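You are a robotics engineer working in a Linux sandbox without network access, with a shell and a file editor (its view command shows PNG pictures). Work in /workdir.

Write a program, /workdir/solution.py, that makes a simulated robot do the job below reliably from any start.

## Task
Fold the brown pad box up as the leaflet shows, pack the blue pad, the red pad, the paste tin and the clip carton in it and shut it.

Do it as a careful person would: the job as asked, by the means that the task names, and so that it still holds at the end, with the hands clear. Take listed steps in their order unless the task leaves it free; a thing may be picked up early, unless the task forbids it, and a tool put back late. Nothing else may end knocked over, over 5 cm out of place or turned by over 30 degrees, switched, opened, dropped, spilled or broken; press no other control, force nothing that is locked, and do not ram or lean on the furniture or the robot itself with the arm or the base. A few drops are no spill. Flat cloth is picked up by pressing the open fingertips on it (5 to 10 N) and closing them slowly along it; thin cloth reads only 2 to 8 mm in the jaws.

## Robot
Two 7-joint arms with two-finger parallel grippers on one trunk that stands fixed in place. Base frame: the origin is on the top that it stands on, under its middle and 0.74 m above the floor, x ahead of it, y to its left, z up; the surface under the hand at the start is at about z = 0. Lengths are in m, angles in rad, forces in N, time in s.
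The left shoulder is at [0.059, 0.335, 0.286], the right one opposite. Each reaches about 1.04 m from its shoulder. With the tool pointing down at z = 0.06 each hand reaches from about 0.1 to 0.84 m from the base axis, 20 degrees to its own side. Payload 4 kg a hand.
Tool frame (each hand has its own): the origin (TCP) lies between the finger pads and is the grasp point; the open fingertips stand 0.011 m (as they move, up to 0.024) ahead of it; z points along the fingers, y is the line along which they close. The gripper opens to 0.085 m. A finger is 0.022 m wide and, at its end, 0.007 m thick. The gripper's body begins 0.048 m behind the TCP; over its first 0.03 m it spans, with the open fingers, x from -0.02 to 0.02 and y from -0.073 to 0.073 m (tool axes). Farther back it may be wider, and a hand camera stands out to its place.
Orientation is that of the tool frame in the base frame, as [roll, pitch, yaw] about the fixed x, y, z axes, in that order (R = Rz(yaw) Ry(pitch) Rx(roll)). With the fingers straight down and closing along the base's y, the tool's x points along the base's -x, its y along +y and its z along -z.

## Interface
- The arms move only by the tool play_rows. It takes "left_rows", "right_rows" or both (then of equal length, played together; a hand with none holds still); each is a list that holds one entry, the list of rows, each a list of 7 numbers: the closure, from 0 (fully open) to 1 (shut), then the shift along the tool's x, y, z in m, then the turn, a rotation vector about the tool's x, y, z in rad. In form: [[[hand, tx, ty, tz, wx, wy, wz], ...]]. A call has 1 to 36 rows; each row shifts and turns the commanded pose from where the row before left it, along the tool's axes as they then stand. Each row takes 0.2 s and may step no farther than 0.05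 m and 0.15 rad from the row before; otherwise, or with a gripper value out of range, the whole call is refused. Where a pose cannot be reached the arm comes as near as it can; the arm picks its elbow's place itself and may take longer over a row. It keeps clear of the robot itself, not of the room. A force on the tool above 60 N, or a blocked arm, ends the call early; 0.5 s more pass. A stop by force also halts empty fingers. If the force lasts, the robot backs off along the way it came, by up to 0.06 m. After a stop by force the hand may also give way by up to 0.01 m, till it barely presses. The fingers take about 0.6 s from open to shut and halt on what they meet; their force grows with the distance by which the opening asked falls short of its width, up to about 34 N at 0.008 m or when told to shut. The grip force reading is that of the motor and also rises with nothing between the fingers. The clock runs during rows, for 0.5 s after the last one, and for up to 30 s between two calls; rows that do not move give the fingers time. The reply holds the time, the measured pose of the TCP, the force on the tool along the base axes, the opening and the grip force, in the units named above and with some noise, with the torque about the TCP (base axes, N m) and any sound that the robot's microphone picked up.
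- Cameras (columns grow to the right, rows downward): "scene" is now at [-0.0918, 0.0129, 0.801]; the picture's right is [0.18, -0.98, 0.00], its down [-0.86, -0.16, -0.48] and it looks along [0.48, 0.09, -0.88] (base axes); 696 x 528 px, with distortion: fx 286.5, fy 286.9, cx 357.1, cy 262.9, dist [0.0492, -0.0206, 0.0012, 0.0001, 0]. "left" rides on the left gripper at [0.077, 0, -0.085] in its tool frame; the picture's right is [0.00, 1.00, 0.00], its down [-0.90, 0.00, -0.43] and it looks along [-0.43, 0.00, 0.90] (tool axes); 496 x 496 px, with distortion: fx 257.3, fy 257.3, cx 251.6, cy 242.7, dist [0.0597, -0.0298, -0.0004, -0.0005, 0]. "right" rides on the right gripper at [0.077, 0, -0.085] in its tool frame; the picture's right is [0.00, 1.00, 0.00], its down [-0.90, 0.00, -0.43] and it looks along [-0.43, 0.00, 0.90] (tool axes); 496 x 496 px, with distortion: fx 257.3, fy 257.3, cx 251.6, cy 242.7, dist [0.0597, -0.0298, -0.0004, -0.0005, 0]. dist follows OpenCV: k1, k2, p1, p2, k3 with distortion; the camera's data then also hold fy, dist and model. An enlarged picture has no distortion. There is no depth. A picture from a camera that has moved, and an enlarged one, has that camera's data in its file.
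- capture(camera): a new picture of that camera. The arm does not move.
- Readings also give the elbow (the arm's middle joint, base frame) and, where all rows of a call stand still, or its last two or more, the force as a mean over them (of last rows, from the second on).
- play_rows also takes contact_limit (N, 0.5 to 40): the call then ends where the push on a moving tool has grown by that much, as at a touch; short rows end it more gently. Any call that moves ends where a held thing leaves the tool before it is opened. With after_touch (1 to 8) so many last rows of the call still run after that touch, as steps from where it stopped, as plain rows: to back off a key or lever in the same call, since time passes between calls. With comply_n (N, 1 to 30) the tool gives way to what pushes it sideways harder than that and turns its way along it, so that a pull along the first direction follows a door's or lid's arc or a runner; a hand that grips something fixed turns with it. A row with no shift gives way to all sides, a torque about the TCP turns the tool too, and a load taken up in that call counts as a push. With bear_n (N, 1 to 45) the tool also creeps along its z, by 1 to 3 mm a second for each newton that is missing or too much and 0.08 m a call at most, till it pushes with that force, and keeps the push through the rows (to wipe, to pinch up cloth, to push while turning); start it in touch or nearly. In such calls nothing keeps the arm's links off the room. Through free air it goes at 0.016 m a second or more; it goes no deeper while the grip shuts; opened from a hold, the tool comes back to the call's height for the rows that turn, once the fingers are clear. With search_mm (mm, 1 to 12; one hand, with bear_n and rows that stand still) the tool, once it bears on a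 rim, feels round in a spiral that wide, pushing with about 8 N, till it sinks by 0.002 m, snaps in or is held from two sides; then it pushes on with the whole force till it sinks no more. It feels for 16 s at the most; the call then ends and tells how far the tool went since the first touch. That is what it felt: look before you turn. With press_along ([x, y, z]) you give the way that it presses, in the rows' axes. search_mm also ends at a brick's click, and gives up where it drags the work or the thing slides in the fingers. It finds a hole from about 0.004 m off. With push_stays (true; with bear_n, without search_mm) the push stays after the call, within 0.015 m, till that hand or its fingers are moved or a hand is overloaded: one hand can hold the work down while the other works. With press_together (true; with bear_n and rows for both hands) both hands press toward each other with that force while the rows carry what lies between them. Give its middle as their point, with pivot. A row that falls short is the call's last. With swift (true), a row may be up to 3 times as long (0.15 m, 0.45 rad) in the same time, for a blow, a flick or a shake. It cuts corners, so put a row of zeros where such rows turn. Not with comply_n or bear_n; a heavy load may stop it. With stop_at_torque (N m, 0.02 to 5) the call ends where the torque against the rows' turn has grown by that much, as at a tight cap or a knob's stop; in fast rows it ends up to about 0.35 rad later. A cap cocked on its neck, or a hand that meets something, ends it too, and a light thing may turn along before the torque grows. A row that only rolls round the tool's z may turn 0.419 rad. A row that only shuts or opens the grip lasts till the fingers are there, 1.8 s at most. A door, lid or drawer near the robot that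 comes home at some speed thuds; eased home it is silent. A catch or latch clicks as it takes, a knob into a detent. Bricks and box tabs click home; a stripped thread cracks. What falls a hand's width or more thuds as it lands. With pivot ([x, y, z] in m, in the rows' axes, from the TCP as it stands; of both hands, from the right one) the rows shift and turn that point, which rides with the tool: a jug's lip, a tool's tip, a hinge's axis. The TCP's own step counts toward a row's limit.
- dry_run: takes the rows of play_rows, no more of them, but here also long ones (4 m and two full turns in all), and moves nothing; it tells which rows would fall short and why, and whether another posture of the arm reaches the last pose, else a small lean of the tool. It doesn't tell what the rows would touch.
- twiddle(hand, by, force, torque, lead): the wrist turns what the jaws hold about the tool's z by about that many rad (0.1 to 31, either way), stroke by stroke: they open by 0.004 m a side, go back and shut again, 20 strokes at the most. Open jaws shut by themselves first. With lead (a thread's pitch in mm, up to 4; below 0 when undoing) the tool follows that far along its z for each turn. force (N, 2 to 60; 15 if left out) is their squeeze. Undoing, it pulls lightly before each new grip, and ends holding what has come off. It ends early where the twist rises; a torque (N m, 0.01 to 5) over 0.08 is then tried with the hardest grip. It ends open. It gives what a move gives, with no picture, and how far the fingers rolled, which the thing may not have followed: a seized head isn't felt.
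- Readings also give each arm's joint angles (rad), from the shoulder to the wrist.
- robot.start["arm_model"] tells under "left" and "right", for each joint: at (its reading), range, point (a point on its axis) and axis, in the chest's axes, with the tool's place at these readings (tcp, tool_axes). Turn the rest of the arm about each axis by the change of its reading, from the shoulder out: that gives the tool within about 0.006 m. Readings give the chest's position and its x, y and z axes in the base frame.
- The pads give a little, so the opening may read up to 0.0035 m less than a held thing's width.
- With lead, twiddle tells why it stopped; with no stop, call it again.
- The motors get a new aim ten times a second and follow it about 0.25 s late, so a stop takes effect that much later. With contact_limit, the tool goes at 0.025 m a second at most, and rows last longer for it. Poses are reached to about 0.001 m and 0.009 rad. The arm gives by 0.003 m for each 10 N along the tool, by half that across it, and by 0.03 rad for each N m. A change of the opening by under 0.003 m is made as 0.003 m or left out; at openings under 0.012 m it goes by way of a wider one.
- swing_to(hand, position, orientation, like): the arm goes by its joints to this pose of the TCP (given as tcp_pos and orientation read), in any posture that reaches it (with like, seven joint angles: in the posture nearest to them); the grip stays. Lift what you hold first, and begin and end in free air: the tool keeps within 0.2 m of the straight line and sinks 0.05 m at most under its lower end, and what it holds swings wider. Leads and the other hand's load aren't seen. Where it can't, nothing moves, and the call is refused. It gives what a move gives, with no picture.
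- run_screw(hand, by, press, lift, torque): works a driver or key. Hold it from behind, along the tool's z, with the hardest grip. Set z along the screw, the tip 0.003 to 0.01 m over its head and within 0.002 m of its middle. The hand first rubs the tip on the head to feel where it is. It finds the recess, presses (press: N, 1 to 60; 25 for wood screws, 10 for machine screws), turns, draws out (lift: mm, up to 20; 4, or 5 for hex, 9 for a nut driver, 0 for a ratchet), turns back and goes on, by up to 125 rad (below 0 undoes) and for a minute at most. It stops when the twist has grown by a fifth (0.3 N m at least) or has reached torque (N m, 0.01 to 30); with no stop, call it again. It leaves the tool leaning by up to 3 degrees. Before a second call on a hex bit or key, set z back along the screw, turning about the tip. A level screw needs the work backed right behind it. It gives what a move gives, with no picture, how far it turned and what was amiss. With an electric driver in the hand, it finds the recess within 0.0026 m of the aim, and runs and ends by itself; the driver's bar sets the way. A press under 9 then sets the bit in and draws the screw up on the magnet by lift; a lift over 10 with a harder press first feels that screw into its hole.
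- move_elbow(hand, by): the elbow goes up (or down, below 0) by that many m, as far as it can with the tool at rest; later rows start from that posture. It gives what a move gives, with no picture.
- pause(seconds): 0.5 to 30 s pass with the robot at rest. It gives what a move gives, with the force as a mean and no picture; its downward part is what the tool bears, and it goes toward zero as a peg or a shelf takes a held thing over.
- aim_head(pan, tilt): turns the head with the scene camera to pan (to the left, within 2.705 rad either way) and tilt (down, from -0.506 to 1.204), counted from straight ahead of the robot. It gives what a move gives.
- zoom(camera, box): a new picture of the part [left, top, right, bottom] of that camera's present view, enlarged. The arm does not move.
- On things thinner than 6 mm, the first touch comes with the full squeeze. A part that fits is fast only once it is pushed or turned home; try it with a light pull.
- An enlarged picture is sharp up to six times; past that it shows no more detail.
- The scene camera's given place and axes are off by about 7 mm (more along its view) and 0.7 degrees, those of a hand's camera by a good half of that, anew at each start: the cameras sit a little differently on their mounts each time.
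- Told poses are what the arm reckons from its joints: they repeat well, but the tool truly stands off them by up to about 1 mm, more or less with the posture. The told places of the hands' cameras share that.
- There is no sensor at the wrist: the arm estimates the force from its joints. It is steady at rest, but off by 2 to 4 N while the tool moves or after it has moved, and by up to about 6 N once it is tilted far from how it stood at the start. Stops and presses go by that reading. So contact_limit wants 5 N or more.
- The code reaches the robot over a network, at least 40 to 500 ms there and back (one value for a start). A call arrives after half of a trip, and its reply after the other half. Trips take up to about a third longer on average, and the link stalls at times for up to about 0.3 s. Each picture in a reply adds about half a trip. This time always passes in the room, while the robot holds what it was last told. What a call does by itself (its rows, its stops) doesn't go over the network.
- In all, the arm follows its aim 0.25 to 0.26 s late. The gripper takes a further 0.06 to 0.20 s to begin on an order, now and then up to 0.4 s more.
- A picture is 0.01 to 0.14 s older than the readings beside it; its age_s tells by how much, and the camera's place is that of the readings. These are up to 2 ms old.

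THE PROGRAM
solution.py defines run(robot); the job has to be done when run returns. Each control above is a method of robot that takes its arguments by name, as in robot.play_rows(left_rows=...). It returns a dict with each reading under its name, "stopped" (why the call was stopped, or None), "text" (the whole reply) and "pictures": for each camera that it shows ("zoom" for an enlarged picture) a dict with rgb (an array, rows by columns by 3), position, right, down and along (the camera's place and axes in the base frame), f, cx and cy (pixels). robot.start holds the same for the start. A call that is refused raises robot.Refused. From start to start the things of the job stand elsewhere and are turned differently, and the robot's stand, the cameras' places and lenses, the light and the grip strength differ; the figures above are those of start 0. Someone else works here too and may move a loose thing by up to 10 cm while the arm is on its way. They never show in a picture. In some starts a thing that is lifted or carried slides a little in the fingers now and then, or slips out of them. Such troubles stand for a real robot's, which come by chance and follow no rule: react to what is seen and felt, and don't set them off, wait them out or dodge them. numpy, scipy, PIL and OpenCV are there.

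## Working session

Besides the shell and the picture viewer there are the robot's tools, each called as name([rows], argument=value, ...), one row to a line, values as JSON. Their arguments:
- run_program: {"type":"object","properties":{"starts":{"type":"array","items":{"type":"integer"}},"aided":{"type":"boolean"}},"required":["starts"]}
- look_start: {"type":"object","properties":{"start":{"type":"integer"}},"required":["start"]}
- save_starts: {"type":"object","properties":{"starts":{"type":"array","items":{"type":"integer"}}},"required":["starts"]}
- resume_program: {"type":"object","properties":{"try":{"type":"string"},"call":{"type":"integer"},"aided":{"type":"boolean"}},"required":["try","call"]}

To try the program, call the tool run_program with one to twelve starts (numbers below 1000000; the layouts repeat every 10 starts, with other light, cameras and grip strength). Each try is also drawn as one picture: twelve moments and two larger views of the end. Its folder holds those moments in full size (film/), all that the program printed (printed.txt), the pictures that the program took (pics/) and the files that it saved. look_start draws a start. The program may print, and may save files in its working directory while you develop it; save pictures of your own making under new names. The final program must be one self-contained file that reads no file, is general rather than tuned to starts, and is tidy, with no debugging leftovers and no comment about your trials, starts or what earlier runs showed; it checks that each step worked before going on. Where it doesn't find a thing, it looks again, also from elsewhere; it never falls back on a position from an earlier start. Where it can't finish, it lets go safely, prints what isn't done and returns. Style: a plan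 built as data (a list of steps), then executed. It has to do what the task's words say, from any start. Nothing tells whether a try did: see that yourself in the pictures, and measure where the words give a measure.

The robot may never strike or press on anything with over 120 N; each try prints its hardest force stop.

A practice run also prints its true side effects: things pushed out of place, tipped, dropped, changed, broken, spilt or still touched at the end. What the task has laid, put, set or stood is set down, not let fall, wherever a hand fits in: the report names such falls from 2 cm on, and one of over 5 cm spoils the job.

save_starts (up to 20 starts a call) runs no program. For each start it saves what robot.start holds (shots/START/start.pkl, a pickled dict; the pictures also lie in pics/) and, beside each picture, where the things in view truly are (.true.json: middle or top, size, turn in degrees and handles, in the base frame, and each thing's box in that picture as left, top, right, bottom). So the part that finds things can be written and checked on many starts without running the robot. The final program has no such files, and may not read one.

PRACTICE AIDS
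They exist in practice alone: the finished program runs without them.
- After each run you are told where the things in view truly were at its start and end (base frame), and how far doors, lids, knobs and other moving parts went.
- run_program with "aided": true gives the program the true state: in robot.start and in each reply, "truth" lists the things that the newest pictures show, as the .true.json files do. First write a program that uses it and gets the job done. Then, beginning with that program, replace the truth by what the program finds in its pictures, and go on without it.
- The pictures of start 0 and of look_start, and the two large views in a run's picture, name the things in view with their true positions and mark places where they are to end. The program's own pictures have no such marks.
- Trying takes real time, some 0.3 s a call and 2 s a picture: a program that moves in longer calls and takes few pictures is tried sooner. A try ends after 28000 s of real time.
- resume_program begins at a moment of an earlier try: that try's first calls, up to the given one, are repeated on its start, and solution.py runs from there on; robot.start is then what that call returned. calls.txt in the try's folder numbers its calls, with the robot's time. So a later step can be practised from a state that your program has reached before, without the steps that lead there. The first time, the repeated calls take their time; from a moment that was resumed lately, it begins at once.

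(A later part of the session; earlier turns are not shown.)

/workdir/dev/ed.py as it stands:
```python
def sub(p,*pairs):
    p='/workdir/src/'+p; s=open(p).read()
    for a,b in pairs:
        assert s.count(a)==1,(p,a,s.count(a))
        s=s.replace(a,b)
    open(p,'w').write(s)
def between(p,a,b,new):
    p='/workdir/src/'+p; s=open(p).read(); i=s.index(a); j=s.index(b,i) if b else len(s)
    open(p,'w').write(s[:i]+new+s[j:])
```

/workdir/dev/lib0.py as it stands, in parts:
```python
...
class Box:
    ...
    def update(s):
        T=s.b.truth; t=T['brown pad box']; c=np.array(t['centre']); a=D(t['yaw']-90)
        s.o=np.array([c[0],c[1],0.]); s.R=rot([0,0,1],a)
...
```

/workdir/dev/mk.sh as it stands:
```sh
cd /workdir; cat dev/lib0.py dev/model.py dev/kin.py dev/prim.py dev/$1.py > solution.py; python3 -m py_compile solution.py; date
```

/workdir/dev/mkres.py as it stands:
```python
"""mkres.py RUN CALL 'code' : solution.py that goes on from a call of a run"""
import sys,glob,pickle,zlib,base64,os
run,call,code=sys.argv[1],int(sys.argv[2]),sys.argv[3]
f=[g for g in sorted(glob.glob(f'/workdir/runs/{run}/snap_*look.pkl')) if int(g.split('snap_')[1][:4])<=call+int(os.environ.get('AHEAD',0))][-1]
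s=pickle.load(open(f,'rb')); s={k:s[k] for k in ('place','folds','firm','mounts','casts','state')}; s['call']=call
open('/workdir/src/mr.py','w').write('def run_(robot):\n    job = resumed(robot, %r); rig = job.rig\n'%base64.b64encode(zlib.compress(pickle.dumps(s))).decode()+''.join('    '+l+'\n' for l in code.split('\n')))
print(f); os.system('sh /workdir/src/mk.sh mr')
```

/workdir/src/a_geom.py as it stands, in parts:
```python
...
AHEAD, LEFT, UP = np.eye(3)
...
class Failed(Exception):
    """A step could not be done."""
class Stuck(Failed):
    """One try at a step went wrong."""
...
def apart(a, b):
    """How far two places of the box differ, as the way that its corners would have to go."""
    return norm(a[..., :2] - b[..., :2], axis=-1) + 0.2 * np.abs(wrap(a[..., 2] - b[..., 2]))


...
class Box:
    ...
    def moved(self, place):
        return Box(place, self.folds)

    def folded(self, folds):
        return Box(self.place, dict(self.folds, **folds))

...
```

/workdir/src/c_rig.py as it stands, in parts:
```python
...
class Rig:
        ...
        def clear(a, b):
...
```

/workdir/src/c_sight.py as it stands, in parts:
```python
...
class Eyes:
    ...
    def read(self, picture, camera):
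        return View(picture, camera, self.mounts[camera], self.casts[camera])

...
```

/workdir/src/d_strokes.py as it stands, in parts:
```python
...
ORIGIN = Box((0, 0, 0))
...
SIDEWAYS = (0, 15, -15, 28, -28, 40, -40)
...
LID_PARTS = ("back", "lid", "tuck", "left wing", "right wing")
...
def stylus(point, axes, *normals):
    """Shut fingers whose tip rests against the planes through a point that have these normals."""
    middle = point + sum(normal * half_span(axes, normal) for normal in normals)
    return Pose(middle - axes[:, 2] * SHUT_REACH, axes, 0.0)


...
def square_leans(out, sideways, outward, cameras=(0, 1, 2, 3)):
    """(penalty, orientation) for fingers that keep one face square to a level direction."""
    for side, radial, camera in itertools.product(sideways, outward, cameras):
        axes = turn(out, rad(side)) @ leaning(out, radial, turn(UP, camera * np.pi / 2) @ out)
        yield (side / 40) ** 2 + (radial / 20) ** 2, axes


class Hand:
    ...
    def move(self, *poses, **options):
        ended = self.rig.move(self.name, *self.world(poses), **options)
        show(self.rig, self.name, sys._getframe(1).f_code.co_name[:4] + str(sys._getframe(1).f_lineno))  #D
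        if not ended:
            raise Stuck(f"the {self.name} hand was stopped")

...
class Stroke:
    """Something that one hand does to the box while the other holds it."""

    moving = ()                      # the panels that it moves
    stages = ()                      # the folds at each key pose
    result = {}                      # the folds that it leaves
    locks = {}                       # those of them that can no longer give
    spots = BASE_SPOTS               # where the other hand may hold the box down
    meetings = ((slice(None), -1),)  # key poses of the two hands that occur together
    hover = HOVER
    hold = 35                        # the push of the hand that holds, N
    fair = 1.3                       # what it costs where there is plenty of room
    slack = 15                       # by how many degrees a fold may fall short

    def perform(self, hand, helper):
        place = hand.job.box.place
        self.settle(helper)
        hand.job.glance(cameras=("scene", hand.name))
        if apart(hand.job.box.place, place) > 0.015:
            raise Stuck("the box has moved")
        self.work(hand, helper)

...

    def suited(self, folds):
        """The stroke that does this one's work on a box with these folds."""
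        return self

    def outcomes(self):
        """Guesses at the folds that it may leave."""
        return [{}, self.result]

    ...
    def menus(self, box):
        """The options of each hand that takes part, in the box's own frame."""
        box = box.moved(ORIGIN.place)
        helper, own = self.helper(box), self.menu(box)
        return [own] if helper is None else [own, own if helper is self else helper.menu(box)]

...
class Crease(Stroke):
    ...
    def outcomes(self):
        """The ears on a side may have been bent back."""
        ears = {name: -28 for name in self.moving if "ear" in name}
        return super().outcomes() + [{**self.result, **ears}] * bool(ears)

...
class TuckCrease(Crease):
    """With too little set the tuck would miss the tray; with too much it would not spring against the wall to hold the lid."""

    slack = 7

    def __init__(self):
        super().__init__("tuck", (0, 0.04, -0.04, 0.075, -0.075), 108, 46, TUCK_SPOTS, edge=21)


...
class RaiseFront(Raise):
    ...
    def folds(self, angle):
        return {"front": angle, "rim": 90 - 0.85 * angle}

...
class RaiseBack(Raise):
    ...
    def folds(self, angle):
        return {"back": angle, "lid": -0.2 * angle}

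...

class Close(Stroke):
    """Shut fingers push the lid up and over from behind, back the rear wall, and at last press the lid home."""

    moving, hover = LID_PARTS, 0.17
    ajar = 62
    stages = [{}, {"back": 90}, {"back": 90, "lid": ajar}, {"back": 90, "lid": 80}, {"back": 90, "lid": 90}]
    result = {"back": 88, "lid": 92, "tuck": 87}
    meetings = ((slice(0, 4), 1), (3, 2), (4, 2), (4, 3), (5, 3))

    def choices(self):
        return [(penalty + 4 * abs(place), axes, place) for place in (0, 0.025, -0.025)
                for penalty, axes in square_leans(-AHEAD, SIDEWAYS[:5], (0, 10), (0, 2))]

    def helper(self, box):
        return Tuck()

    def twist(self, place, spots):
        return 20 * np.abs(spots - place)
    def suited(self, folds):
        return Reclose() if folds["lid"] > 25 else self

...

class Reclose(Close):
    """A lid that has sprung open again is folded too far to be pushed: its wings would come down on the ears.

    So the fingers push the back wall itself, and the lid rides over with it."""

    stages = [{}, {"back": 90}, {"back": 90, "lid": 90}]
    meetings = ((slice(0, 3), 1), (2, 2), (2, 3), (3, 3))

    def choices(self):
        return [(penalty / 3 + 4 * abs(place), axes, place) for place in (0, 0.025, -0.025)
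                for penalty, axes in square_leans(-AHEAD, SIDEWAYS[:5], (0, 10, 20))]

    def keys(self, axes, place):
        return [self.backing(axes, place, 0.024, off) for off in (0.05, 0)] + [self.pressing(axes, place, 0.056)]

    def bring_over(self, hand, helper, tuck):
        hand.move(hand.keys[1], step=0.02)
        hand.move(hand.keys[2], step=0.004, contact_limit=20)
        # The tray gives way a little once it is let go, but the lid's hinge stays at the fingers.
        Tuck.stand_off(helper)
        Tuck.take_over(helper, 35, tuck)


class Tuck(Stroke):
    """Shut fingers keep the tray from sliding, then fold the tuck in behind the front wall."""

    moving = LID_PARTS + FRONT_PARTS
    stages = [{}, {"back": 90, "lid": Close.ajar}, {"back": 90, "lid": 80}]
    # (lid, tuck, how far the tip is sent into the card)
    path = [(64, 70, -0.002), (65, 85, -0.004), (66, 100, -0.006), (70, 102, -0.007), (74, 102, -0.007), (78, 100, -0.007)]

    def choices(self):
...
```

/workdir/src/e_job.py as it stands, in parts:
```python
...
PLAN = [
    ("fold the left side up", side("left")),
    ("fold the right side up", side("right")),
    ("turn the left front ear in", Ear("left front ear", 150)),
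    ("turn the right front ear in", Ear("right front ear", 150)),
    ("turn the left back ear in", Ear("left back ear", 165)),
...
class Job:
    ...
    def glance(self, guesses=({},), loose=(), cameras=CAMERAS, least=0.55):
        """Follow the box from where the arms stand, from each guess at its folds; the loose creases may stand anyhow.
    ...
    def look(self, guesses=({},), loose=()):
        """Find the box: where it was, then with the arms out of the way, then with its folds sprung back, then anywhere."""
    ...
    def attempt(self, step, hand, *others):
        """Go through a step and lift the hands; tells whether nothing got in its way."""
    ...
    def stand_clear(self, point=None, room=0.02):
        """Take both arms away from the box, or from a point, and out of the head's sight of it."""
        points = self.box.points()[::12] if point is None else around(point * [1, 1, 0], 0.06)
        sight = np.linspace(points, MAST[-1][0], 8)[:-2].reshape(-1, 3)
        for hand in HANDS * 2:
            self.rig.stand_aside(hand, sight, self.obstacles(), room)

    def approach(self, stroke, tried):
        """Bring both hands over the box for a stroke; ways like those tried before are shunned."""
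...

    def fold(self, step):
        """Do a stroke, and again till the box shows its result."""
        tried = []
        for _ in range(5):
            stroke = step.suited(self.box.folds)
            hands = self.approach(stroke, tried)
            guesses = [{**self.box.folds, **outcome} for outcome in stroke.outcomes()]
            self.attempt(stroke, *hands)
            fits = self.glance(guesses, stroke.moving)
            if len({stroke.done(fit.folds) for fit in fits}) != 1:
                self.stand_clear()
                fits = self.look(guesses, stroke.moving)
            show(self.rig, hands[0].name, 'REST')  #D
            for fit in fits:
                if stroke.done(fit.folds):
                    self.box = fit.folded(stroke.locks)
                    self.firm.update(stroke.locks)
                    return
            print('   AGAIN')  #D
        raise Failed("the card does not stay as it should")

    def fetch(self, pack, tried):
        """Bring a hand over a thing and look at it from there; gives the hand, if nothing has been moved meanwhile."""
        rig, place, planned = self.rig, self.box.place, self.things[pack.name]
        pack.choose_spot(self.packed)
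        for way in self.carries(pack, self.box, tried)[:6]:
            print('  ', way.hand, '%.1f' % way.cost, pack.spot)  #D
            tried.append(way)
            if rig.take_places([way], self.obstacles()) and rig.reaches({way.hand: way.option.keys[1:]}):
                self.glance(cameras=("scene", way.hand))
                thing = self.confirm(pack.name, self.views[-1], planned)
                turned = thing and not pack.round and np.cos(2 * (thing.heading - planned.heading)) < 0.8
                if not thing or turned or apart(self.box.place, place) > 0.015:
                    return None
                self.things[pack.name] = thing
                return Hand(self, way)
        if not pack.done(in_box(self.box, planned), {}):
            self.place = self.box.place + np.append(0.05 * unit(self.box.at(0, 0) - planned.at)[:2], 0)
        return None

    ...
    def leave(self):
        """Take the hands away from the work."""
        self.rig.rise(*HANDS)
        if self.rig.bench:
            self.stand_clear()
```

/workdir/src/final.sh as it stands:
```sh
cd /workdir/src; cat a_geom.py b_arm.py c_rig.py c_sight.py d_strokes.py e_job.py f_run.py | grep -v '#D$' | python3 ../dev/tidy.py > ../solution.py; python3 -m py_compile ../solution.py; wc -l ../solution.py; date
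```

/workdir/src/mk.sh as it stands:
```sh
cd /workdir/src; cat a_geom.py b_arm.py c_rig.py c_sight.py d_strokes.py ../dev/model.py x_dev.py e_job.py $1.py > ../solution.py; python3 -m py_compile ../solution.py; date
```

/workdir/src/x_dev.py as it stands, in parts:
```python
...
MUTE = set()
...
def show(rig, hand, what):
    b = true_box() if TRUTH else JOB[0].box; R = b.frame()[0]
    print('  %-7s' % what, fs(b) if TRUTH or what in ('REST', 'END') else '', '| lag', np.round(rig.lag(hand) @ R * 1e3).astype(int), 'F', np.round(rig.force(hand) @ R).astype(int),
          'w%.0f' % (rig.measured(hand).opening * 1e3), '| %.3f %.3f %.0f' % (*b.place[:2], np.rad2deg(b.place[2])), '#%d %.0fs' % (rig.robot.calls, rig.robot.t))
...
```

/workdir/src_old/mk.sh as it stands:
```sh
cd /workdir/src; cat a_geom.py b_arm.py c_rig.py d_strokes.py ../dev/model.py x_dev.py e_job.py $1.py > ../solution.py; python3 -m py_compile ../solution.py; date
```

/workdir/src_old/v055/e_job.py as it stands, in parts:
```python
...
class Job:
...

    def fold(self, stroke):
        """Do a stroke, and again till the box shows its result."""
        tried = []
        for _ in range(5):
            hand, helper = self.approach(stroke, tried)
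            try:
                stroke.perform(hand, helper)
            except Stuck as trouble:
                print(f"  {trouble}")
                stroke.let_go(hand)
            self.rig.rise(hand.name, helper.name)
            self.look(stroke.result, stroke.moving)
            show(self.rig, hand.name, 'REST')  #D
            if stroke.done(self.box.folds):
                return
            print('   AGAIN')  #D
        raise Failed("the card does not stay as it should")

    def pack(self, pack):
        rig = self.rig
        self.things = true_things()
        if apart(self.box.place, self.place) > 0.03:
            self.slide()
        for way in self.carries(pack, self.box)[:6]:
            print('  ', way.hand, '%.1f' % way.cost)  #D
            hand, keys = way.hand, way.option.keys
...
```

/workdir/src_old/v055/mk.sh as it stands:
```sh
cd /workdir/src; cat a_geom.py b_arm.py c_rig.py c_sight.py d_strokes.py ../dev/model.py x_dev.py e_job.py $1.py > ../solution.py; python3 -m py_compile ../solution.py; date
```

```bash
cd /workdir/dev && cp -r ../src /workdir/dev/src_before_reopen && cat > /tmp/e1.py <<'EOF'
from ed import *
between('d_strokes.py', 'class Reclose(Close):', 'class Tuck(Stroke):', '')
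sub('d_strokes.py',
 ('''    def suited(self, folds):
        """The stroke that does this one's work on a box with these folds."""
        return self

''', ''),
 ('''    def suited(self, folds):
        return Reclose() if folds["lid"] > 25 else self

''', ''),
 ('''    locks = {}                       # those of them that can no longer give
''', '''    locks = {}                       # those of them that can no longer give
    remedies = ()                    # strokes that put right what it may spoil when it fails
'''),
 ('''class Close(Stroke):
''', '''class Reopen(Stroke):
    """Shut fingers reach in under a lid that has not caught, and lay it back flat on the bench."""

    moving, hover = LID_PARTS, 0.17
    result = {"back": 15, "lid": 10}
    stages = [{}, result]
    path = [(0.06, 0.068), (-0.06, 0.075), (-0.12, 0.075), (-0.17, 0.05), (-0.195, 0.02), (-0.195, -0.001)]  # (v, z)

    def choices(self):
        return [(penalty / 4 + 4 * abs(place), axes, place) for place in (0, 0.03, -0.03)
                for penalty, axes in square_leans(AHEAD, SIDEWAYS[:5], (30,), (1, 3))]

    def helper(self, box):
        return None

    def tips(self, axes, place):
        return [stylus(np.array([v, place, z]), axes, AHEAD, UP) for v, z in self.path]

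    def keys(self, axes, place):
        return self.tips(axes, place)[::4]

    def perform(self, hand):
        tips = self.tips(hand.axes, hand.place)
        hand.move(tips[0])
        hand.move(*tips[1:], tips[-1], tips[-2], step=0.008)

    def done(self, folds):
        return folds["back"] < 35 and folds["lid"] < 22


class Close(Stroke):
'''),
 ('''    meetings = ((slice(0, 4), 1), (3, 2), (4, 2), (4, 3), (5, 3))
''', '''    meetings = ((slice(0, 4), 1), (3, 2), (4, 2), (4, 3), (5, 3))
    remedies = Reopen(), TuckCrease(), RaiseBack()
'''))
s = open('/workdir/src/e_job.py').read()
a = s.index('    def fold(self, step):'); b = s.index('    def fetch(')
s = s[:a] + '''    def fold(self, stroke):
        """Do a stroke, and again till the box shows its result."""
        tried = []
        for _ in range(5):
            hands = self.approach(stroke, tried)
            guesses = [{**self.box.folds, **outcome} for outcome in stroke.outcomes()]
            self.attempt(stroke, *hands)
            fits = self.glance(guesses, stroke.moving)
            if len({stroke.done(fit.folds) for fit in fits}) != 1:
                self.stand_clear()
                fits = self.look(guesses, stroke.moving)
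            show(self.rig, hands[0].name, 'REST')  #D
            for fit in fits:
                if stroke.done(fit.folds):
                    self.box = fit.folded(stroke.locks)
                    self.firm.update(stroke.locks)
                    return
            print('   AGAIN')  #D
            for remedy in stroke.remedies:
                if not remedy.done(self.box.folds):
                    print('   REMEDY', type(remedy).__name__)  #D
                    self.fold(remedy)
        raise Failed("the card does not stay as it should")

''' + s[b:]
open('/workdir/src/e_job.py','w').write(s)
EOF
PYTHONPATH=. python3 /tmp/e1.py; cat ed.py; grep -n "Reclose\|suited" ../src/*.py; cat ../src/b_arm.py | sed -n '150,266p'
```

```text
def sub(p,*pairs):
    p='/workdir/src/'+p; s=open(p).read()
    for a,b in pairs:
        assert s.count(a)==1,(p,a,s.count(a))
        s=s.replace(a,b)
    open(p,'w').write(s)
def between(p,a,b,new):
    p='/workdir/src/'+p; s=open(p).read(); i=s.index(a); j=s.index(b,i) if b else len(s)
    open(p,'w').write(s[:i]+new+s[j:])
        return self.leeway[self.cells(points)[:2]]

    def apart(self, points):
        """The same, but for the board."""
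        return self.berth[self.cells(points)[:2]]

    def room(self, centres, radii):
        return (self.field[self.cells(centres)] - radii).min(-1)


# ---------------------------------------------------------------- choosing how to do a stroke

SWIVELS = rad(np.array([0, -20, 20, -40, 40, -60, 60, -80, 80]))
HOVER = 0.1
ENOUGH = 0.025
Option = namedtuple("Option", "penalty keys axes place")
Menu = namedtuple("Menu", "options at axes centres clear first", defaults=[0])
Way = namedtuple("Way", "hand option cost joints start centres")
HAND_RADII = hand_spheres(0)[1]
BODY_RADII = np.concatenate([HAND_RADII, LINK_RADII])


def hovering(pose, height=HOVER):
    """The pose raised so that the fingertips are at least that high."""
    tip = pose.at[2] + pose.axes[2, 2] * reach(pose.opening) - abs(pose.axes[2, 1]) * pose.opening / 2
    return pose._replace(at=pose.at + UP * max(height - tip, 0.0))


def tightness(clearance):
    return np.where(clearance < 0, np.inf, 3 * np.maximum(1 - clearance / ENOUGH, 0) ** 2)


def to_capsules(centres, radii, capsules):
    return np.min([(to_segment(centres, a, b) - radii).min(-1) - r for a, b, r in capsules], 0)


def make_menu(options, obstacles=()):
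    """The options in which the hand clears the bench and, at each key pose, (points, how many spheres may touch)."""
    at = np.array([[key.at for key in option.keys] for option in options])
    axes = np.array([[key.axes for key in option.keys] for option in options])
    shapes = np.array([hand_spheres(key.opening)[0] for key in options[0].keys])
    centres = at[:, :, None] + shapes @ np.swapaxes(axes, -1, -2)
    clear = (centres[..., 2] - HAND_RADII)[..., FINGERTIPS:].min((1, 2))
    for k, (points, first) in enumerate(obstacles):
        clear = np.minimum(clear, 2 * gap(centres[:, k, first:], HAND_RADII[first:], points, 0.002))
    kept = np.flatnonzero(clear > 0)
    return Menu([options[i] for i in kept], at[kept], axes[kept], centres[kept], clear[kept])


def placed(menu, box):
    """A menu that was made in the box's own frame, for the place where the box lies."""
    rotation, shift = box.frame()
    return menu._replace(at=menu.at @ rotation.T + shift, axes=rotation @ menu.axes,
                         centres=menu.centres @ rotation.T + shift)


def ways(arms, hand, menu, bench, now=None, most=None, tried=()):
    """The options that this hand can carry out, each in its two best postures, the cheapest first."""
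    if not menu:
        return []
    arm = arms[hand]
    fixed = MAST + [arms[OTHER[hand]].column]
    wrist = menu.at - menu.axes[..., 2] * arm.hand
    clear = np.minimum(menu.clear, to_capsules(menu.centres, HAND_RADII, fixed + [arm.column]).min(1))
    clear = np.min([clear, arm.fence(menu.centres).min(1),
                    bench.room(menu.centres[..., menu.first:, :], HAND_RADII[menu.first:]).min(1)], 0)
    alive = np.flatnonzero((clear > 0) & (arm.elbow(wrist, 0.0)[1].min(1) > 0.04))
    if not len(alive):
        return []
    wrist, axes = wrist[alive, None], menu.axes[alive, None]
    elbow, _ = arm.elbow(wrist, SWIVELS[:, None, None])
    links = arm.links(elbow, wrist)
    room = np.min([to_capsules(links, LINK_RADII, fixed), bench.room(links, LINK_RADII), arm.fence(links),
                   links[..., 2].min(-1) - 0.12], (0, -1))
    joints = arm.inverse(elbow, wrist, axes)
    joints[..., 1:, :] = joints[..., :1, :] + np.cumsum(wrap(np.diff(joints, axis=-2)), -2)
    margin = np.minimum(joints - arm.low, arm.high - joints).min((-1, -2))
    cost = (np.array([menu.options[i].penalty for i in alive])[:, None] + 0.3 * np.abs(SWIVELS)
            + tightness(np.minimum(clear[alive, None], room))
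            + np.where(margin < 0.04, np.inf, 1.5 * np.maximum(1 - margin / 0.3, 0) ** 2)
            + np.abs(np.diff(joints, axis=-2)).max((-1, -2), initial=0.8) - 0.8)
    if now is not None:
        cost = cost + 0.12 * np.abs(joints[..., 0, :] - now).max(-1)
    for way in tried:
        cost = cost + (way.hand == hand) * np.exp(-norm(joints[..., 0, :] - way.joints, axis=-1) ** 2 / 0.5)
    bend, cost = cost.argmin(0), cost.min(0)
    cost[cost > np.sort(cost, 1)[:, 1:2]] = np.inf
    order = np.argsort(cost, None)[:np.isfinite(cost).sum()]
    if most and len(order) > most:
        order = np.append(order[:(most + 1) // 2], order[np.linspace((most + 1) // 2, len(order) - 1, most // 2, dtype=int)])
    return [Way(hand, menu.options[alive[n]], cost[n, s], joints[bend[n, s], n, s, 0],
                Pose(menu.at[alive[n], 0], menu.axes[alive[n], 0], menu.options[alive[n]].keys[0].opening),
                np.concatenate([menu.centres[alive[n]], links[n, s]], -2))
            for n, s in zip(*np.unravel_index(order, cost.shape))]


def pairs(workers, helpers, stroke, count=1):
    """The cheapest (cost, worker, helper) in which the two arms keep clear of each other."""
    found = []
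    if not helpers:
        return found
    bodies = np.array([helper.centres for helper in helpers])
    costs = np.array([helper.cost for helper in helpers])
    spots = np.array([helper.option.place for helper in helpers])
    for worker in workers:
        total = costs + stroke.twist(worker.option.place, spots)
        limit = found[-1][0] - worker.cost if len(found) == count else np.inf
        for mine, theirs in stroke.meetings:
            near = np.flatnonzero(total < limit)
            swept = worker.centres[mine].reshape(-1, 3)
            room = gap(bodies[near, theirs], BODY_RADII, swept, np.resize(BODY_RADII, len(swept)))
            total[near] += tightness(room - 0.016)
        if total.min() < limit:
            found.append((worker.cost + total.min(), worker, helpers[total.argmin()]))
            found = sorted(found, key=lambda pair: pair[0])[:count]
    return found
```

```bash
cd /workdir && cat src/c_rig.py
```

```text
# ---------------------------------------------------------------- moving the arms

POSTURES = np.array([[-2.95, -0.5, -1.8, 0.6, -2.95, -1.95, -2.95], [2.95, 1.5, 1.8, 2.48, 2.95, 1.95, 2.95]])
TUCKED = np.array([0, -0.3, 0, 2.25, 0, 1.19, 0])
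RAISED = np.array([0, 0.15, 0, 1.65, 0, 1.34, 0])


class Rig:
    """The robot, with the poses that its hands were last told to take."""

    def __init__(self, robot):
        self.robot = robot
        self.reading = robot.start
        chest = np.array(robot.start["chest position"])
        self.arms = {hand: Arm(robot.start["arm_model"][hand], chest) for hand in HANDS}
        self.aim = {hand: self.measured(hand) for hand in HANDS}
        self.random = np.random.default_rng(0)
        self.bench = None

    def call(self, control, **arguments):
        reply = getattr(self.robot, control)(**arguments)
        if "left_tcp_pos" in reply:
            self.reading = reply
        return reply

    def measured(self, hand):
        axes = Rotation.from_euler("xyz", self.reading[hand + "_orientation"]).as_matrix()
        opening = float(np.clip(self.reading[hand + "_gripper_width"], 0, FULL_OPENING))
        return Pose(np.array(self.reading[hand + "_tcp_pos"], float), axes, opening * (opening > 0.002))

    def settle(self, hand):
        """Go on from where the hand has come to stand."""
        self.aim[hand] = self.measured(hand)._replace(opening=self.aim[hand].opening)
        return self.aim[hand]

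    def force(self, hand):
        return np.array(self.reading[hand + "_contact_force"], float)

    def joints(self, hand):
        return np.array(self.reading[hand + "_joint angles"], float)

    def body(self, hand):
        return self.arms[hand].spheres(self.joints(hand), self.aim[hand].opening)

    def shape(self):
        """Spheres round the whole robot but its head."""
        posts = MAST[:-1] + [arm.column for arm in self.arms.values()]
        parts = [(np.linspace(a, b, 24)[:22], np.full(22, r)) for a, b, r in posts] + [self.body(hand) for hand in HANDS]
        return np.vstack([centres for centres, _ in parts]), np.concatenate([radii for _, radii in parts]) + 0.012

    def lag(self, hand):
        """How far the hand stands from where it was sent."""
        return self.measured(hand).at - self.aim[hand].at

    @staticmethod
    def between(start, poses, step):
        """The poses with others put in, so that each is one row from the one before."""
        path = []
        for pose in poses:
            spin = Rotation.from_matrix(start.axes.T @ pose.axes).as_rotvec()
            count = max(1, int(np.ceil(max(norm(pose.at - start.at) / step, norm(spin) / 0.14))))
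            for f in np.arange(1, count + 1) / count:
                path.append(Pose(start.at + (pose.at - start.at) * f,
                                 start.axes @ Rotation.from_rotvec(spin * f).as_matrix(),
                                 start.opening + (pose.opening - start.opening) * f))
            start = pose
        return path

    @staticmethod
    def rows(start, path):
        return [[[closure(b.opening), *map(float, (b.at - a.at) @ a.axes),
                  *map(float, Rotation.from_matrix(a.axes.T @ b.axes).as_rotvec())]
                 for a, b in zip([start] + path, path)]]

    def play(self, poses, step=0.04, carrying=False, **options):
        """Take each hand through its poses; tells whether that ran to its end.

        Card that slides out of half-open fingers also stops the robot, which matters only when carrying."""
        paths = {hand: self.between(self.aim[hand], list(poses[hand]), step) for hand in poses}
        length = max(map(len, paths.values()))
        paths = {hand: path + path[-1:] * (length - len(path)) for hand, path in paths.items()}
        rows = {hand + "_rows": self.rows(self.aim[hand], path[:36]) for hand, path in paths.items()}
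        reply = self.call("play_rows", **rows, **options)
        stopped = reply["stopped"] or ""
        row = re.search(r"row (\d+)", stopped)
        played = int(row[1]) if row else min(length, 36)
        self.aim.update({hand: path[played - 1] for hand, path in paths.items()})
        if stopped:
            aims = dict(self.aim)
            for hand in HANDS:
                self.settle(hand)
            if carrying or "held thing" not in stopped:
                return False
            strayed = [hand for hand in HANDS if hand in paths or norm(aims[hand].at - self.aim[hand].at) > 0.002]
            self.play({hand: [aims[hand]] for hand in strayed}, 0.008)
        return played == length or self.play({hand: path[played:] for hand, path in paths.items()}, step, carrying, **options)

    def move(self, hand, *poses, **options):
        return self.play({hand: poses}, **options)

    def shift(self, hand, by, **options):
        return self.move(hand, self.aim[hand]._replace(at=self.aim[hand].at + by), **options)

    def grip(self, hand, opening):
        if abs(opening - self.aim[hand].opening) > 0.001:
            self.move(hand, self.aim[hand]._replace(opening=opening))

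    def reaches(self, poses):
        """Whether each arm can follow its poses from the posture that it has."""
        reply = self.robot.dry_run(**{hand + "_rows": self.rows(self.aim[hand], list(poses[hand])) for hand in poses})
        return "fall short" not in reply["text"]

    def rise(self, *hands):
        for hand in hands + hands[:-1]:
            pose = hovering(self.aim[hand])
            if pose.at[2] > self.aim[hand].at[2] + 0.005:
                self.move(hand, pose)
                if norm(self.lag(hand)) > 0.004:
                    self.settle(hand)

    def clearance(self, hand, joints, obstacles):
        """The room round an arm that travels through these postures."""
        arm, other = self.arms[hand], self.arms[OTHER[hand]]
        centres, radii = arm.spheres(joints, self.aim[hand].opening)
        n = len(HAND_RADII)
        folded = norm(centres[..., :n, None, :] - centres[..., None, n:n + 5:2, :], axis=-1).min(-1) - radii[:n] - LINK_RADII[0]
        return np.min([to_capsules(centres, radii, MAST + [other.column]), arm.fence(centres),
                       to_capsules(centres[..., :n, :], radii[:n], [arm.column]), folded.min(-1),
                       norm(centres[..., n - 1, :2] - arm.shoulder[:2], axis=-1) - 0.11,
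                       gap(centres, radii, *self.body(OTHER[hand])) - 0.012, (centres[..., 2] - radii).min(-1) - 0.05,
                       gap(centres[..., :n, :], radii[:n], obstacles[obstacles[:, 2] > 0.045], 0.005),
                       self.bench.room(centres, radii)], 0)

    def route(self, hand, goal, obstacles):
        """Postures to pass through on a clear way to the goal, or None."""
        start = self.joints(hand)
        at_start, at_goal = self.clearance(hand, np.array([start, goal]), obstacles)

        def clear(a, b):
            a, b = np.broadcast_arrays(np.atleast_2d(a), b)
            good = np.arange(len(a))
            for samples in (3, 22):
                joints = a[good, None] + (b - a)[good, None] * np.linspace(0, 1, samples + 1)[1:, None]
                wanted = np.minimum(at_start + 0.04 * np.abs(joints - start).max(-1),
                                    at_goal + 0.04 * np.abs(joints - goal).max(-1))
                if len(good):
                    good = good[(self.clearance(hand, joints, obstacles) > np.minimum(wanted, 0.025) - 0.005).all(1)]
            return good

        if at_goal < -0.004:
            return None
        trees = [[[start]], [[goal]]]  # the ways found so far from each end
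        for growth in range(24):
            near, far = (np.array([branch[-1] for branch in tree]) for tree in trees)
            lengths = norm(near[:, None] - far, axis=-1)
            lengths *= self.random.uniform(1, 2, lengths.shape)
            i, j = np.unravel_index(np.argsort(lengths, None)[:200], lengths.shape)
            joined = [trees[0][i[n]] + trees[1][j[n]][::-1] for n in clear(near[i], far[j])]
            if joined:
                rest, route = min(joined, key=lambda way: norm(np.diff(way, axis=0), axis=1).sum()), []
                while len(rest) > 1:
                    rest = rest[1 + max(clear(rest[0], np.array(rest[1:])), default=0):]
                    route.append(rest[0])
                return route
            for tree, tips in zip(trees, (near, far)):
                vias = self.scatter(start, goal, 0.2 + 0.1 * (growth % 6))
                parents = (norm(vias[:, None] - tips, axis=-1) * self.random.uniform(1, 1.5, (len(vias), len(tips)))).argmin(1)
                vias += (tips[parents] - vias) * self.random.uniform(-0.5, 0.9, (len(vias), 1)).clip(0)
                tree += [tree[parents[n]] + [vias[n]] for n in clear(tips[parents], vias)]
        return None

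    def scatter(self, start, goal, spread, count=150):
        """Postures between two others, more or less drawn in."""
        vias = start + (goal - start) * self.random.uniform(0, 1, (count, 7))
        drawn = np.array([TUCKED, RAISED])[self.random.integers(2, size=count)]
        flipped = np.abs(vias[:, 4]) > 1.6
        drawn[flipped, 4:6] = np.column_stack([2.9 * np.sign(vias[:, 4]), -drawn[:, 5]])[flipped]
        vias[:, 1:6] += (drawn - vias)[:, 1:6] * self.random.uniform(0, 1, (count, 1))
        return np.clip(vias + self.random.normal(0, spread, vias.shape) * [1, 0.5, 1, 0.5, 1, 1, 1], *POSTURES)

    def swing(self, hand, goal, pose=None, halvings=3):
        """Go straight by the joints, in hops short enough for swing_to to take the same way; tells whether it did."""
        arm, start = self.arms[hand], self.joints(hand)
        tcp, axes, points, _ = arm.forward(np.linspace(start, goal, 12))
        direct = (to_segment(tcp, tcp[0], tcp[-1] + 1e-6).max() < 0.1 and tcp[:, 2].min() > tcp[[0, -1], 2].min() - 0.03
                  and np.abs(goal - start)[:6].max() < 1.3)
        if direct or not halvings:
            end = pose or Pose(tcp[-1], axes[-1], 0)
            try:
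                reply = self.call("swing_to", hand=hand, position=end.at.tolist(), like=goal.tolist(),
                                  orientation=Rotation.from_matrix(end.axes).as_euler("xyz").tolist())
            except self.robot.Refused:
                print('    room', self.clearance(hand, np.array([start, goal]), np.zeros((0, 3))), start, goal)  #D
                if halvings < 3:
                    return False
            else:
                end = self.measured(hand) if reply["stopped"] else end
                self.aim[hand] = end._replace(opening=self.aim[hand].opening)
                return not reply["stopped"] and norm(self.reading[hand + "_elbow"] - points[-1, 3]) < 0.04
        return self.swing(hand, (start + goal) / 2, None, halvings - 1) and self.swing(hand, goal, pose, halvings - 1)

    def make_room(self, hand, obstacles):
        """Ease a hand away from whatever it stands close to."""
        joints = self.joints(hand) + self.random.normal(0, 0.06, (200, 7))
        room = self.clearance(hand, np.vstack([joints, self.joints(hand)]), obstacles)
        tcp, axes, _, _ = self.arms[hand].forward(joints)
        room[:-1] -= np.maximum(self.aim[hand].at[2] - tcp[:, 2], 0)
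        if room[-1] < 0.008 and room.argmax() < len(joints):
            self.move(hand, Pose(tcp[room.argmax()], axes[room.argmax()], self.aim[hand].opening))

    def travel(self, hand, joints, obstacles, pose=None):
        """Bring an arm through free air to a posture, which is that of the pose if one is given."""
        self.rise(hand)
        if pose and np.abs(joints - self.joints(hand)).max() < 0.03:
            return self.move(hand, pose._replace(opening=self.aim[hand].opening))
        for _ in range(3):
            route = self.route(hand, joints, obstacles)
            if route is None:
                return False
            if all(self.swing(hand, via) for via in route[:-1]) and self.swing(hand, joints, pose):
                return True
            self.make_room(hand, obstacles)
        return False

    def stand_aside(self, hand, centres, obstacles, room=0.08):
        """Take an arm the shortest way to where it is well clear of these points."""
        arm, now = self.arms[hand], self.joints(hand)
        self.rise(hand)
        if gap(*self.body(hand), centres, 0.05) > room:
            return True
        joints = np.array([[pan, *shape[1:6], roll] for pan in np.linspace(-2.9, 2.9, 21) for shape in (TUCKED, RAISED)
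                           for roll in np.clip(now[6] + np.array([-1.5, 0, 1.5]), -2.9, 2.9)])
        cost = (np.abs(joints - now) @ [1, 0.5, 0.3, 0.3, 0.2, 0.2, 0.2]
                + tightness(self.clearance(hand, joints, obstacles) - 0.01)
                + 60 * np.maximum(room - gap(*arm.spheres(joints, self.aim[hand].opening), centres, 0.05), 0))
        return any(self.travel(hand, joints[n], obstacles) for n in np.argsort(cost)[:9:2] if np.isfinite(cost[n]))

    def take_places(self, wanted, obstacles):
        """Bring each hand over the start of its way, in an order that keeps them apart; an idle arm stands aside."""
        self.rise(*HANDS)
        swept = {way.hand: way.centres.reshape(-1, 3) for way in wanted}
        for hand in set(HANDS) - set(swept):
            self.stand_aside(hand, swept[OTHER[hand]], obstacles)
        waiting = {way.hand: way for way in wanted}
        for attempt in range(4):
            for hand in [*waiting, *waiting][:2 * len(waiting) - 1]:
                if hand in waiting and self.travel(hand, waiting[hand].joints, obstacles, waiting[hand].start):
                    del waiting[hand]
            if not waiting:
                return self.play({way.hand: [way.start] for way in wanted})
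            way = list(waiting.values())[attempt % len(waiting)]
            passage = self.arms[way.hand].spheres(np.linspace(self.joints(way.hand), way.joints, 8), 0.0)[0]
            self.stand_aside(OTHER[way.hand], passage.reshape(-1, 3), obstacles, 0.1 + 0.05 * attempt)
            waiting = {way.hand: way, **{other.hand: other for other in wanted}}
        return False

    def bear(self, hand, push, idle=None):
        """Lower a hand that stands on or just over the work till it presses with about that force."""
        depth = 0.004 + push / 5000 if idle is None else 0.002
        idle = self.force(hand)[2] if idle is None else idle
        for _ in range(5):
            self.shift(hand, -UP * depth, step=0.004)
            missing = push - (self.force(hand)[2] - idle)
            if missing < 0.12 * push:
                return True
            depth = min(missing / 2600, 0.006)
        return False
```

```bash
cd /workdir && grep -n " 110[0-9]\.\| 111[0-9]\." runs/078*start152/calls.txt | cut -c1-160 | head -20; sed -n 1,113p src/x_dev.py | cut -c1-200 | sed -n '60,113p'
```

```text
618:618 1100.6 s play_rows
619:619 1101.8 s play_rows
620:620 1103.2 s play_rows
621:621 1104.3 s play_rows
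622:622 1104.6 s capture
623:623 1105.2 s capture
624:624 1105.8 s zoom

def true_board():
    c = np.array([TRUTH[k]['centre'] for k in ('blue pad', 'red pad', 'paste tin', 'clip carton')]); d = c[0] - c[-1]
    l = np.abs((GROUND - c.mean(0)) @ turn(UP, np.arctan2(d[1], d[0])))
    return (l[..., 1] < 0.075) & (l[..., 0] < 0.17)
import pickle
def keep(name, obj):
    pickle.dump(obj, open(name + '.pkl', 'wb'))
def snap(rig, tag, box=None, cams=('scene', 'left', 'right')):
    pics = {}
    for c in cams:
        if c == 'scene' and box is not None: r = rig.call('zoom', camera=c, box=box); pics[c] = r['pictures']['zoom']
        else: r = rig.call('capture', camera=c); pics[c] = r['pictures'][c]
    keep('snap_%03d_%s' % (rig.robot.calls, tag), dict(pics=pics, truth=dict(TRUTH), reading={k: v for k, v in rig.reading.items() if k not in ('pictures', 'truth', 'text')}, model=rig.robot.start['ar
    return pics
def proj(pic, P):
    P = np.asarray(P, float) - pic['position']; z = P @ pic['along']
    return np.stack([pic['f'] * (P @ pic['right']) / z + pic['cx'], pic['f'] * (P @ pic['down']) / z + pic['cy']], -1)

def state_of(job):
    return dict(things={k: t and (t.at.tolist(), float(t.heading)) for k, t in job.things.items()}, packed={k: (t.at.tolist(), float(t.heading)) for k, t in job.packed.items()},
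                places=[p.tolist() for p in job.places.values()], bench=job.rig.bench and (job.rig.bench.wood, job.rig.bench.things, job.rig.bench.board))
def note(job, views, tag, judged):
    import copy
    rig = job.rig
    pics = [(v.camera, dict(v.picture, rgb=cv2.imencode('.png', v.picture['rgb'])[1])) for v in views]
    keep('snap_%04d_%s' % (rig.robot.calls, tag), dict(pics=pics, truth=copy.deepcopy(TRUTH), judged=judged, place=job.box.place, folds=job.box.folds, body=rig.shape(), step=getattr(job, 'doing', None
         mounts=copy.deepcopy(job.eyes.mounts), casts=dict(job.eyes.casts), firm=dict(job.firm), state=state_of(job), reading={k: v for k, v in rig.reading.items() if k not in ('pictures', 'truth', 't

def resumed(robot, blob):
    import base64, zlib
    s = pickle.loads(zlib.decompress(base64.b64decode(blob))); st = s['state']
    robot = Spy(robot); job = Job(robot); JOB.append(job); robot.calls = s['call']
    job.box = Box(s['place'], s['folds']); KNOWN.update(s['folds']); job.firm = s['firm']; job.rig.bench = Bench(*st['bench'])
    job.eyes.mounts, job.eyes.casts = s['mounts'], s['casts']
    job.things = {k: Thing(np.array(a), h) for k, (a, h) in st['things'].items()}; job.packed = {k: Thing(np.array(a), h) for k, (a, h) in st['packed'].items()}
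    job.places = dict(zip([x for _, x in PLAN], map(np.array, st['places']))); job.place = job.box.place
    job.eyes.scene = job.eyes.view('scene')
    return job
def go_on(job, first, last=17):
    for k, (name, step) in enumerate(PLAN):
        if first <= k <= last:
            print('==', k, name, '#%d' % job.rig.robot.calls); job.doing = k
            job.do(step)
        if k <= last: MUTE.update(p for p in getattr(step, 'result', ()) if 'wing' in p or k == 8)
        if k == 8 <= last: MUTE.update(('left back ear', 'right back ear'))
    job.leave()
    job.look(); MUTE.clear(); show(job.rig, 'left', 'END')
def run(robot):
    try: run_(robot)
    except Exception as e:
        import traceback; traceback.print_exc(limit=-2, file=sys.stdout)
    print('-' * 1500 * (not hasattr(sys, 'short')))
SABOTAGE = []
```

```bash
cd /workdir/dev && cat > /tmp/rec.txt <<'EOF'
sys.short = 1; job.step = s = PLAN[17][1]; job.look(s.outcomes(), s.moving); job.place = job.box.place
for r in s.remedies:
    if not r.done(job.box.folds): print('REMEDY', type(r).__name__); job.fold(r)
job.fold(s); job.leave(); job.look(); MUTE.clear(); show(job.rig,'left','END')
EOF
python3 mkres.py 070_start200 594 "$(cat /tmp/rec.txt)"
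```

```text
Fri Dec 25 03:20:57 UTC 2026
/workdir/runs/070_start200/snap_0574_look.pkl
```

resume_program(try="069_start200", call=630, aided=true)

```text
start 200: the program ran to its end; ended at 1025 s after 32 calls; force stops 0; side effects: none; picture: runs/079_start200/film.png
truly, at the start (base frame, m): brown pad box middle [0.308, -0.007, 0.002], turned 77.0 degrees; blue pad middle [0.428, 0.268, 0.021], turned 95.0 degrees; brown pad box inside top [0.307, -0.006, 0.003], turned 77.0 degrees; red pad middle [0.351, 0.264, 0.021], turned 90.0 degrees; paste tin middle [0.272, 0.261, 0.023], turned 101.0 degrees; clip carton middle [0.197, 0.257, 0.023], turned 97.0 degrees; brown pad box front wall middle [0.392, -0.026, 0.002], turned to -0.0 degrees (shut 90.0, open 0.0); brown pad box wall top middle [0.416, -0.032, 0.002], turned to -0.0 degrees (shut 90.0, open 0.0); brown pad box inner wall middle [0.44, -0.038, 0.002], turned to -0.0 degrees (shut 90.0, open 0.0); brown pad box right front ear middle [0.426, 0.11, 0.002], turned to -0.0 degrees (shut 90.0, open 0.0); brown pad box right side middle [0.341, 0.13, 0.002], turned to 0.0 degrees (shut 90.0, open 0.0); brown pad box back wall middle [0.225, 0.013, 0.002], turned to -0.0 degrees (shut 90.0, open 0.0); brown pad box left front ear middle [0.362, -0.164, 0.002], turned to -0.0 degrees (shut 90.0, open 0.0); brown pad box left side middle [0.276, -0.143, 0.002], turned to 0.0 degrees (shut 90.0, open 0.0); brown pad box right back ear middle [0.258, 0.15, 0.002], turned to 0.0 degrees (shut 90.0, open 0.0); brown pad box left back ear middle [0.193, -0.124, 0.002], turned to 0.0 degrees (shut 90.0, open 0.0)
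truly, at the end (base frame, m): brown pad box middle [0.299, -0.126, 0.002], turned 0.0 degrees; blue pad middle [0.247, -0.098, 0.012], turned 0.0 degrees; brown pad box inside top [0.299, -0.125, 0.003], turned 0.0 degrees; red pad middle [0.349, -0.093, 0.012], turned 0.0 degrees; paste tin middle [0.353, -0.152, 0.014], turned 56.0 degrees; clip carton middle [0.267, -0.15, 0.014], turned 0.0 degrees; brown pad box right side middle [0.418, -0.126, 0.023], turned to 89.7 degrees (shut 90.0, open 0.0); brown pad box right front ear middle [0.391, -0.187, 0.023], turned to 89.5 degrees (shut 90.0, open 0.0); brown pad box right back ear middle [0.393, -0.062, 0.023], turned to 82.7 degrees (shut 90.0, open 0.0); brown pad box wall top middle [0.299, -0.187, 0.045], turned to 80.8 degrees (shut 90.0, open 0.0); brown pad box inner wall middle [0.299, -0.184, 0.025], turned to 98.1 degrees (shut 90.0, open 0.0); brown pad box right lid wing middle [0.411, 0.029, 0.057], turned to 96.7 degrees (shut 90.0, open 0.0); brown pad box front wall middle [0.299, -0.191, 0.023], turned to 89.4 degrees (shut 90.0, open 0.0); brown pad box back wall middle [0.298, -0.042, 0.01], turned to 23.0 degrees (shut 90.0, open 0.0); brown pad box lid middle [0.298, 0.032, 0.041], turned to -0.3 degrees (shut 90.0, open 0.0); brown pad box left back ear middle [0.203, -0.062, 0.023], turned to 81.0 degrees (shut 90.0, open 0.0)
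truly, parts that move: brown pad box front wall turns from 90 (shut) to 0 (open) degrees: -0 at the start, -0 to 89.4 on the way, 89.4 at the end; brown pad box wall top turns from 90 (shut) to 0 (open) degrees: -0 at the start, -0 to 80.8 on the way, 80.8 at the end; brown pad box inner wall turns from 90 (shut) to 0 (open) degrees: -0 at the start, -0 to 98.1 on the way, 98.1 at the end; brown pad box right front ear turns from 90 (shut) to 0 (open) degrees: -0 at the start, -0 to 89.5 on the way, 89.5 at the end; brown pad box right side turns from 90 (shut) to 0 (open) degrees: 0 at the start, 0 to 89.7 on the way, 89.7 at the end; brown pad box back wall turns from 90 (shut) to 0 (open) degrees: -0 at the start, -0 to 23.1 on the way, 23 at the end; brown pad box left front ear turns from 90 (shut) to 0 (open) degrees: -0 at the start, -0 to 89.5 on the way, 89.5 at the end; brown pad box left side turns from 90 (shut) to 0 (open) degrees: 0 at the start, 0 to 88.6 on the way, 88.6 at the end
   SEE 0.75 err [0.7 1.9 0.1] moved 0.028 | [23, 0, 31, 102, 94] 374 | [23, 0, 29, 102, 94] 377 | [22, 2, 28, 106, 94] 354 #598
REMEDY TuckCrease
  costs []
  costs []
  costs []
  costs []
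places 1.9919571223674437 2 301 0s [0.]
   from 0 [  0.35   -0.15  -75.006]
slide [ 0.376 -0.149  5.497] -> [ 0.35  -0.15   4.974] [('right', (-0.03, 0.119, 0.03))]
  perf1939 F89 R81 I98 B23 T31 lS89 rS89 lfe90 rfe90 lbe83 rbe81 lW97 rW94 | lag [ 0  0 -1] F [ 0 -1  0] w31 | 0.374 -0.150 -45 #605 1002s
  perf1941 F89 R81 I98 B23 T31 lS89 rS89 lfe90 rfe90 lbe83 rbe81 lW97 rW94 | lag [1 0 0] F [ 0 -1  0] w3 | 0.350 -0.153 -74 #607 1006s
  costs []
  costs []
  costs []
  costs []
places 1.8831560156211518 1 301 0s [0.]
   from 0 [  0.3    -0.125 -90.007]
slide [ 0.35  -0.152  4.989] -> [ 0.3   -0.125  4.712] [('right', (0, 0.119, 0.03))]
  perf1939 F89 R81 I98 B23 T31 lS89 rS89 lfe90 rfe90 lbe83 rbe81 lW97 rW94 | lag [0 0 0] F [ 0 -1  0] w30 | 0.350 -0.153 -74 #619 1018s
  perf1941 F89 R81 I98 B23 T31 lS90 rS89 lfe90 rfe90 lbe83 rbe81 lW97 rW94 | lag [0 0 0] F [1 0 0] w3 | 0.299 -0.126 -90 #621 1022s
  costs []
  costs []
  costs []
  costs []
Traceback (most recent call last):
  File "solution.py", line 2638, in fold
    hands = self.approach(stroke, tried)
  File "solution.py", line 2632, in approach
    raise Failed("the arms find no way to the box")
<run_path>.Failed: the arms find no way to the box
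```

```bash
cd /workdir/dev && cat > /tmp/e2.py <<'EOF'
from ed import *
sub('d_strokes.py',
 ('''    stages = ()                      # the folds at each key pose
''', '''    held = {}                        # the folds once the other hand holds the box
    stages = ()                      # the folds at each key pose
'''),
 ('''        hand.job.glance(cameras=("scene", hand.name))
        if apart(hand.job.box.place, place) > 0.015:
            raise Stuck("the box has moved")
        self.work''', '''        hand.job.glance([self.held], cameras=("scene", hand.name))
        if apart(hand.job.box.place, place) > 0.015:
            raise Stuck("the box has moved")
        self.work'''),
 ('''        box = box.moved(ORIGIN.place)
        helper, own''', '''        box = box.moved(ORIGIN.place).folded(self.held)
        helper, own'''),
 ('''    slack = 7

''', '''    held, slack = {"back": 0, "lid": 0}, 7

'''))
EOF
PYTHONPATH=. python3 /tmp/e2.py; sed -i '1s/^/SABOTAGE[:] = [2]; /' /tmp/rec.txt; python3 mkres.py 070_start200 594 "$(cat /tmp/rec.txt)"
```

```text
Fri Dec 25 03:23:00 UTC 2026
/workdir/runs/070_start200/snap_0574_look.pkl
```

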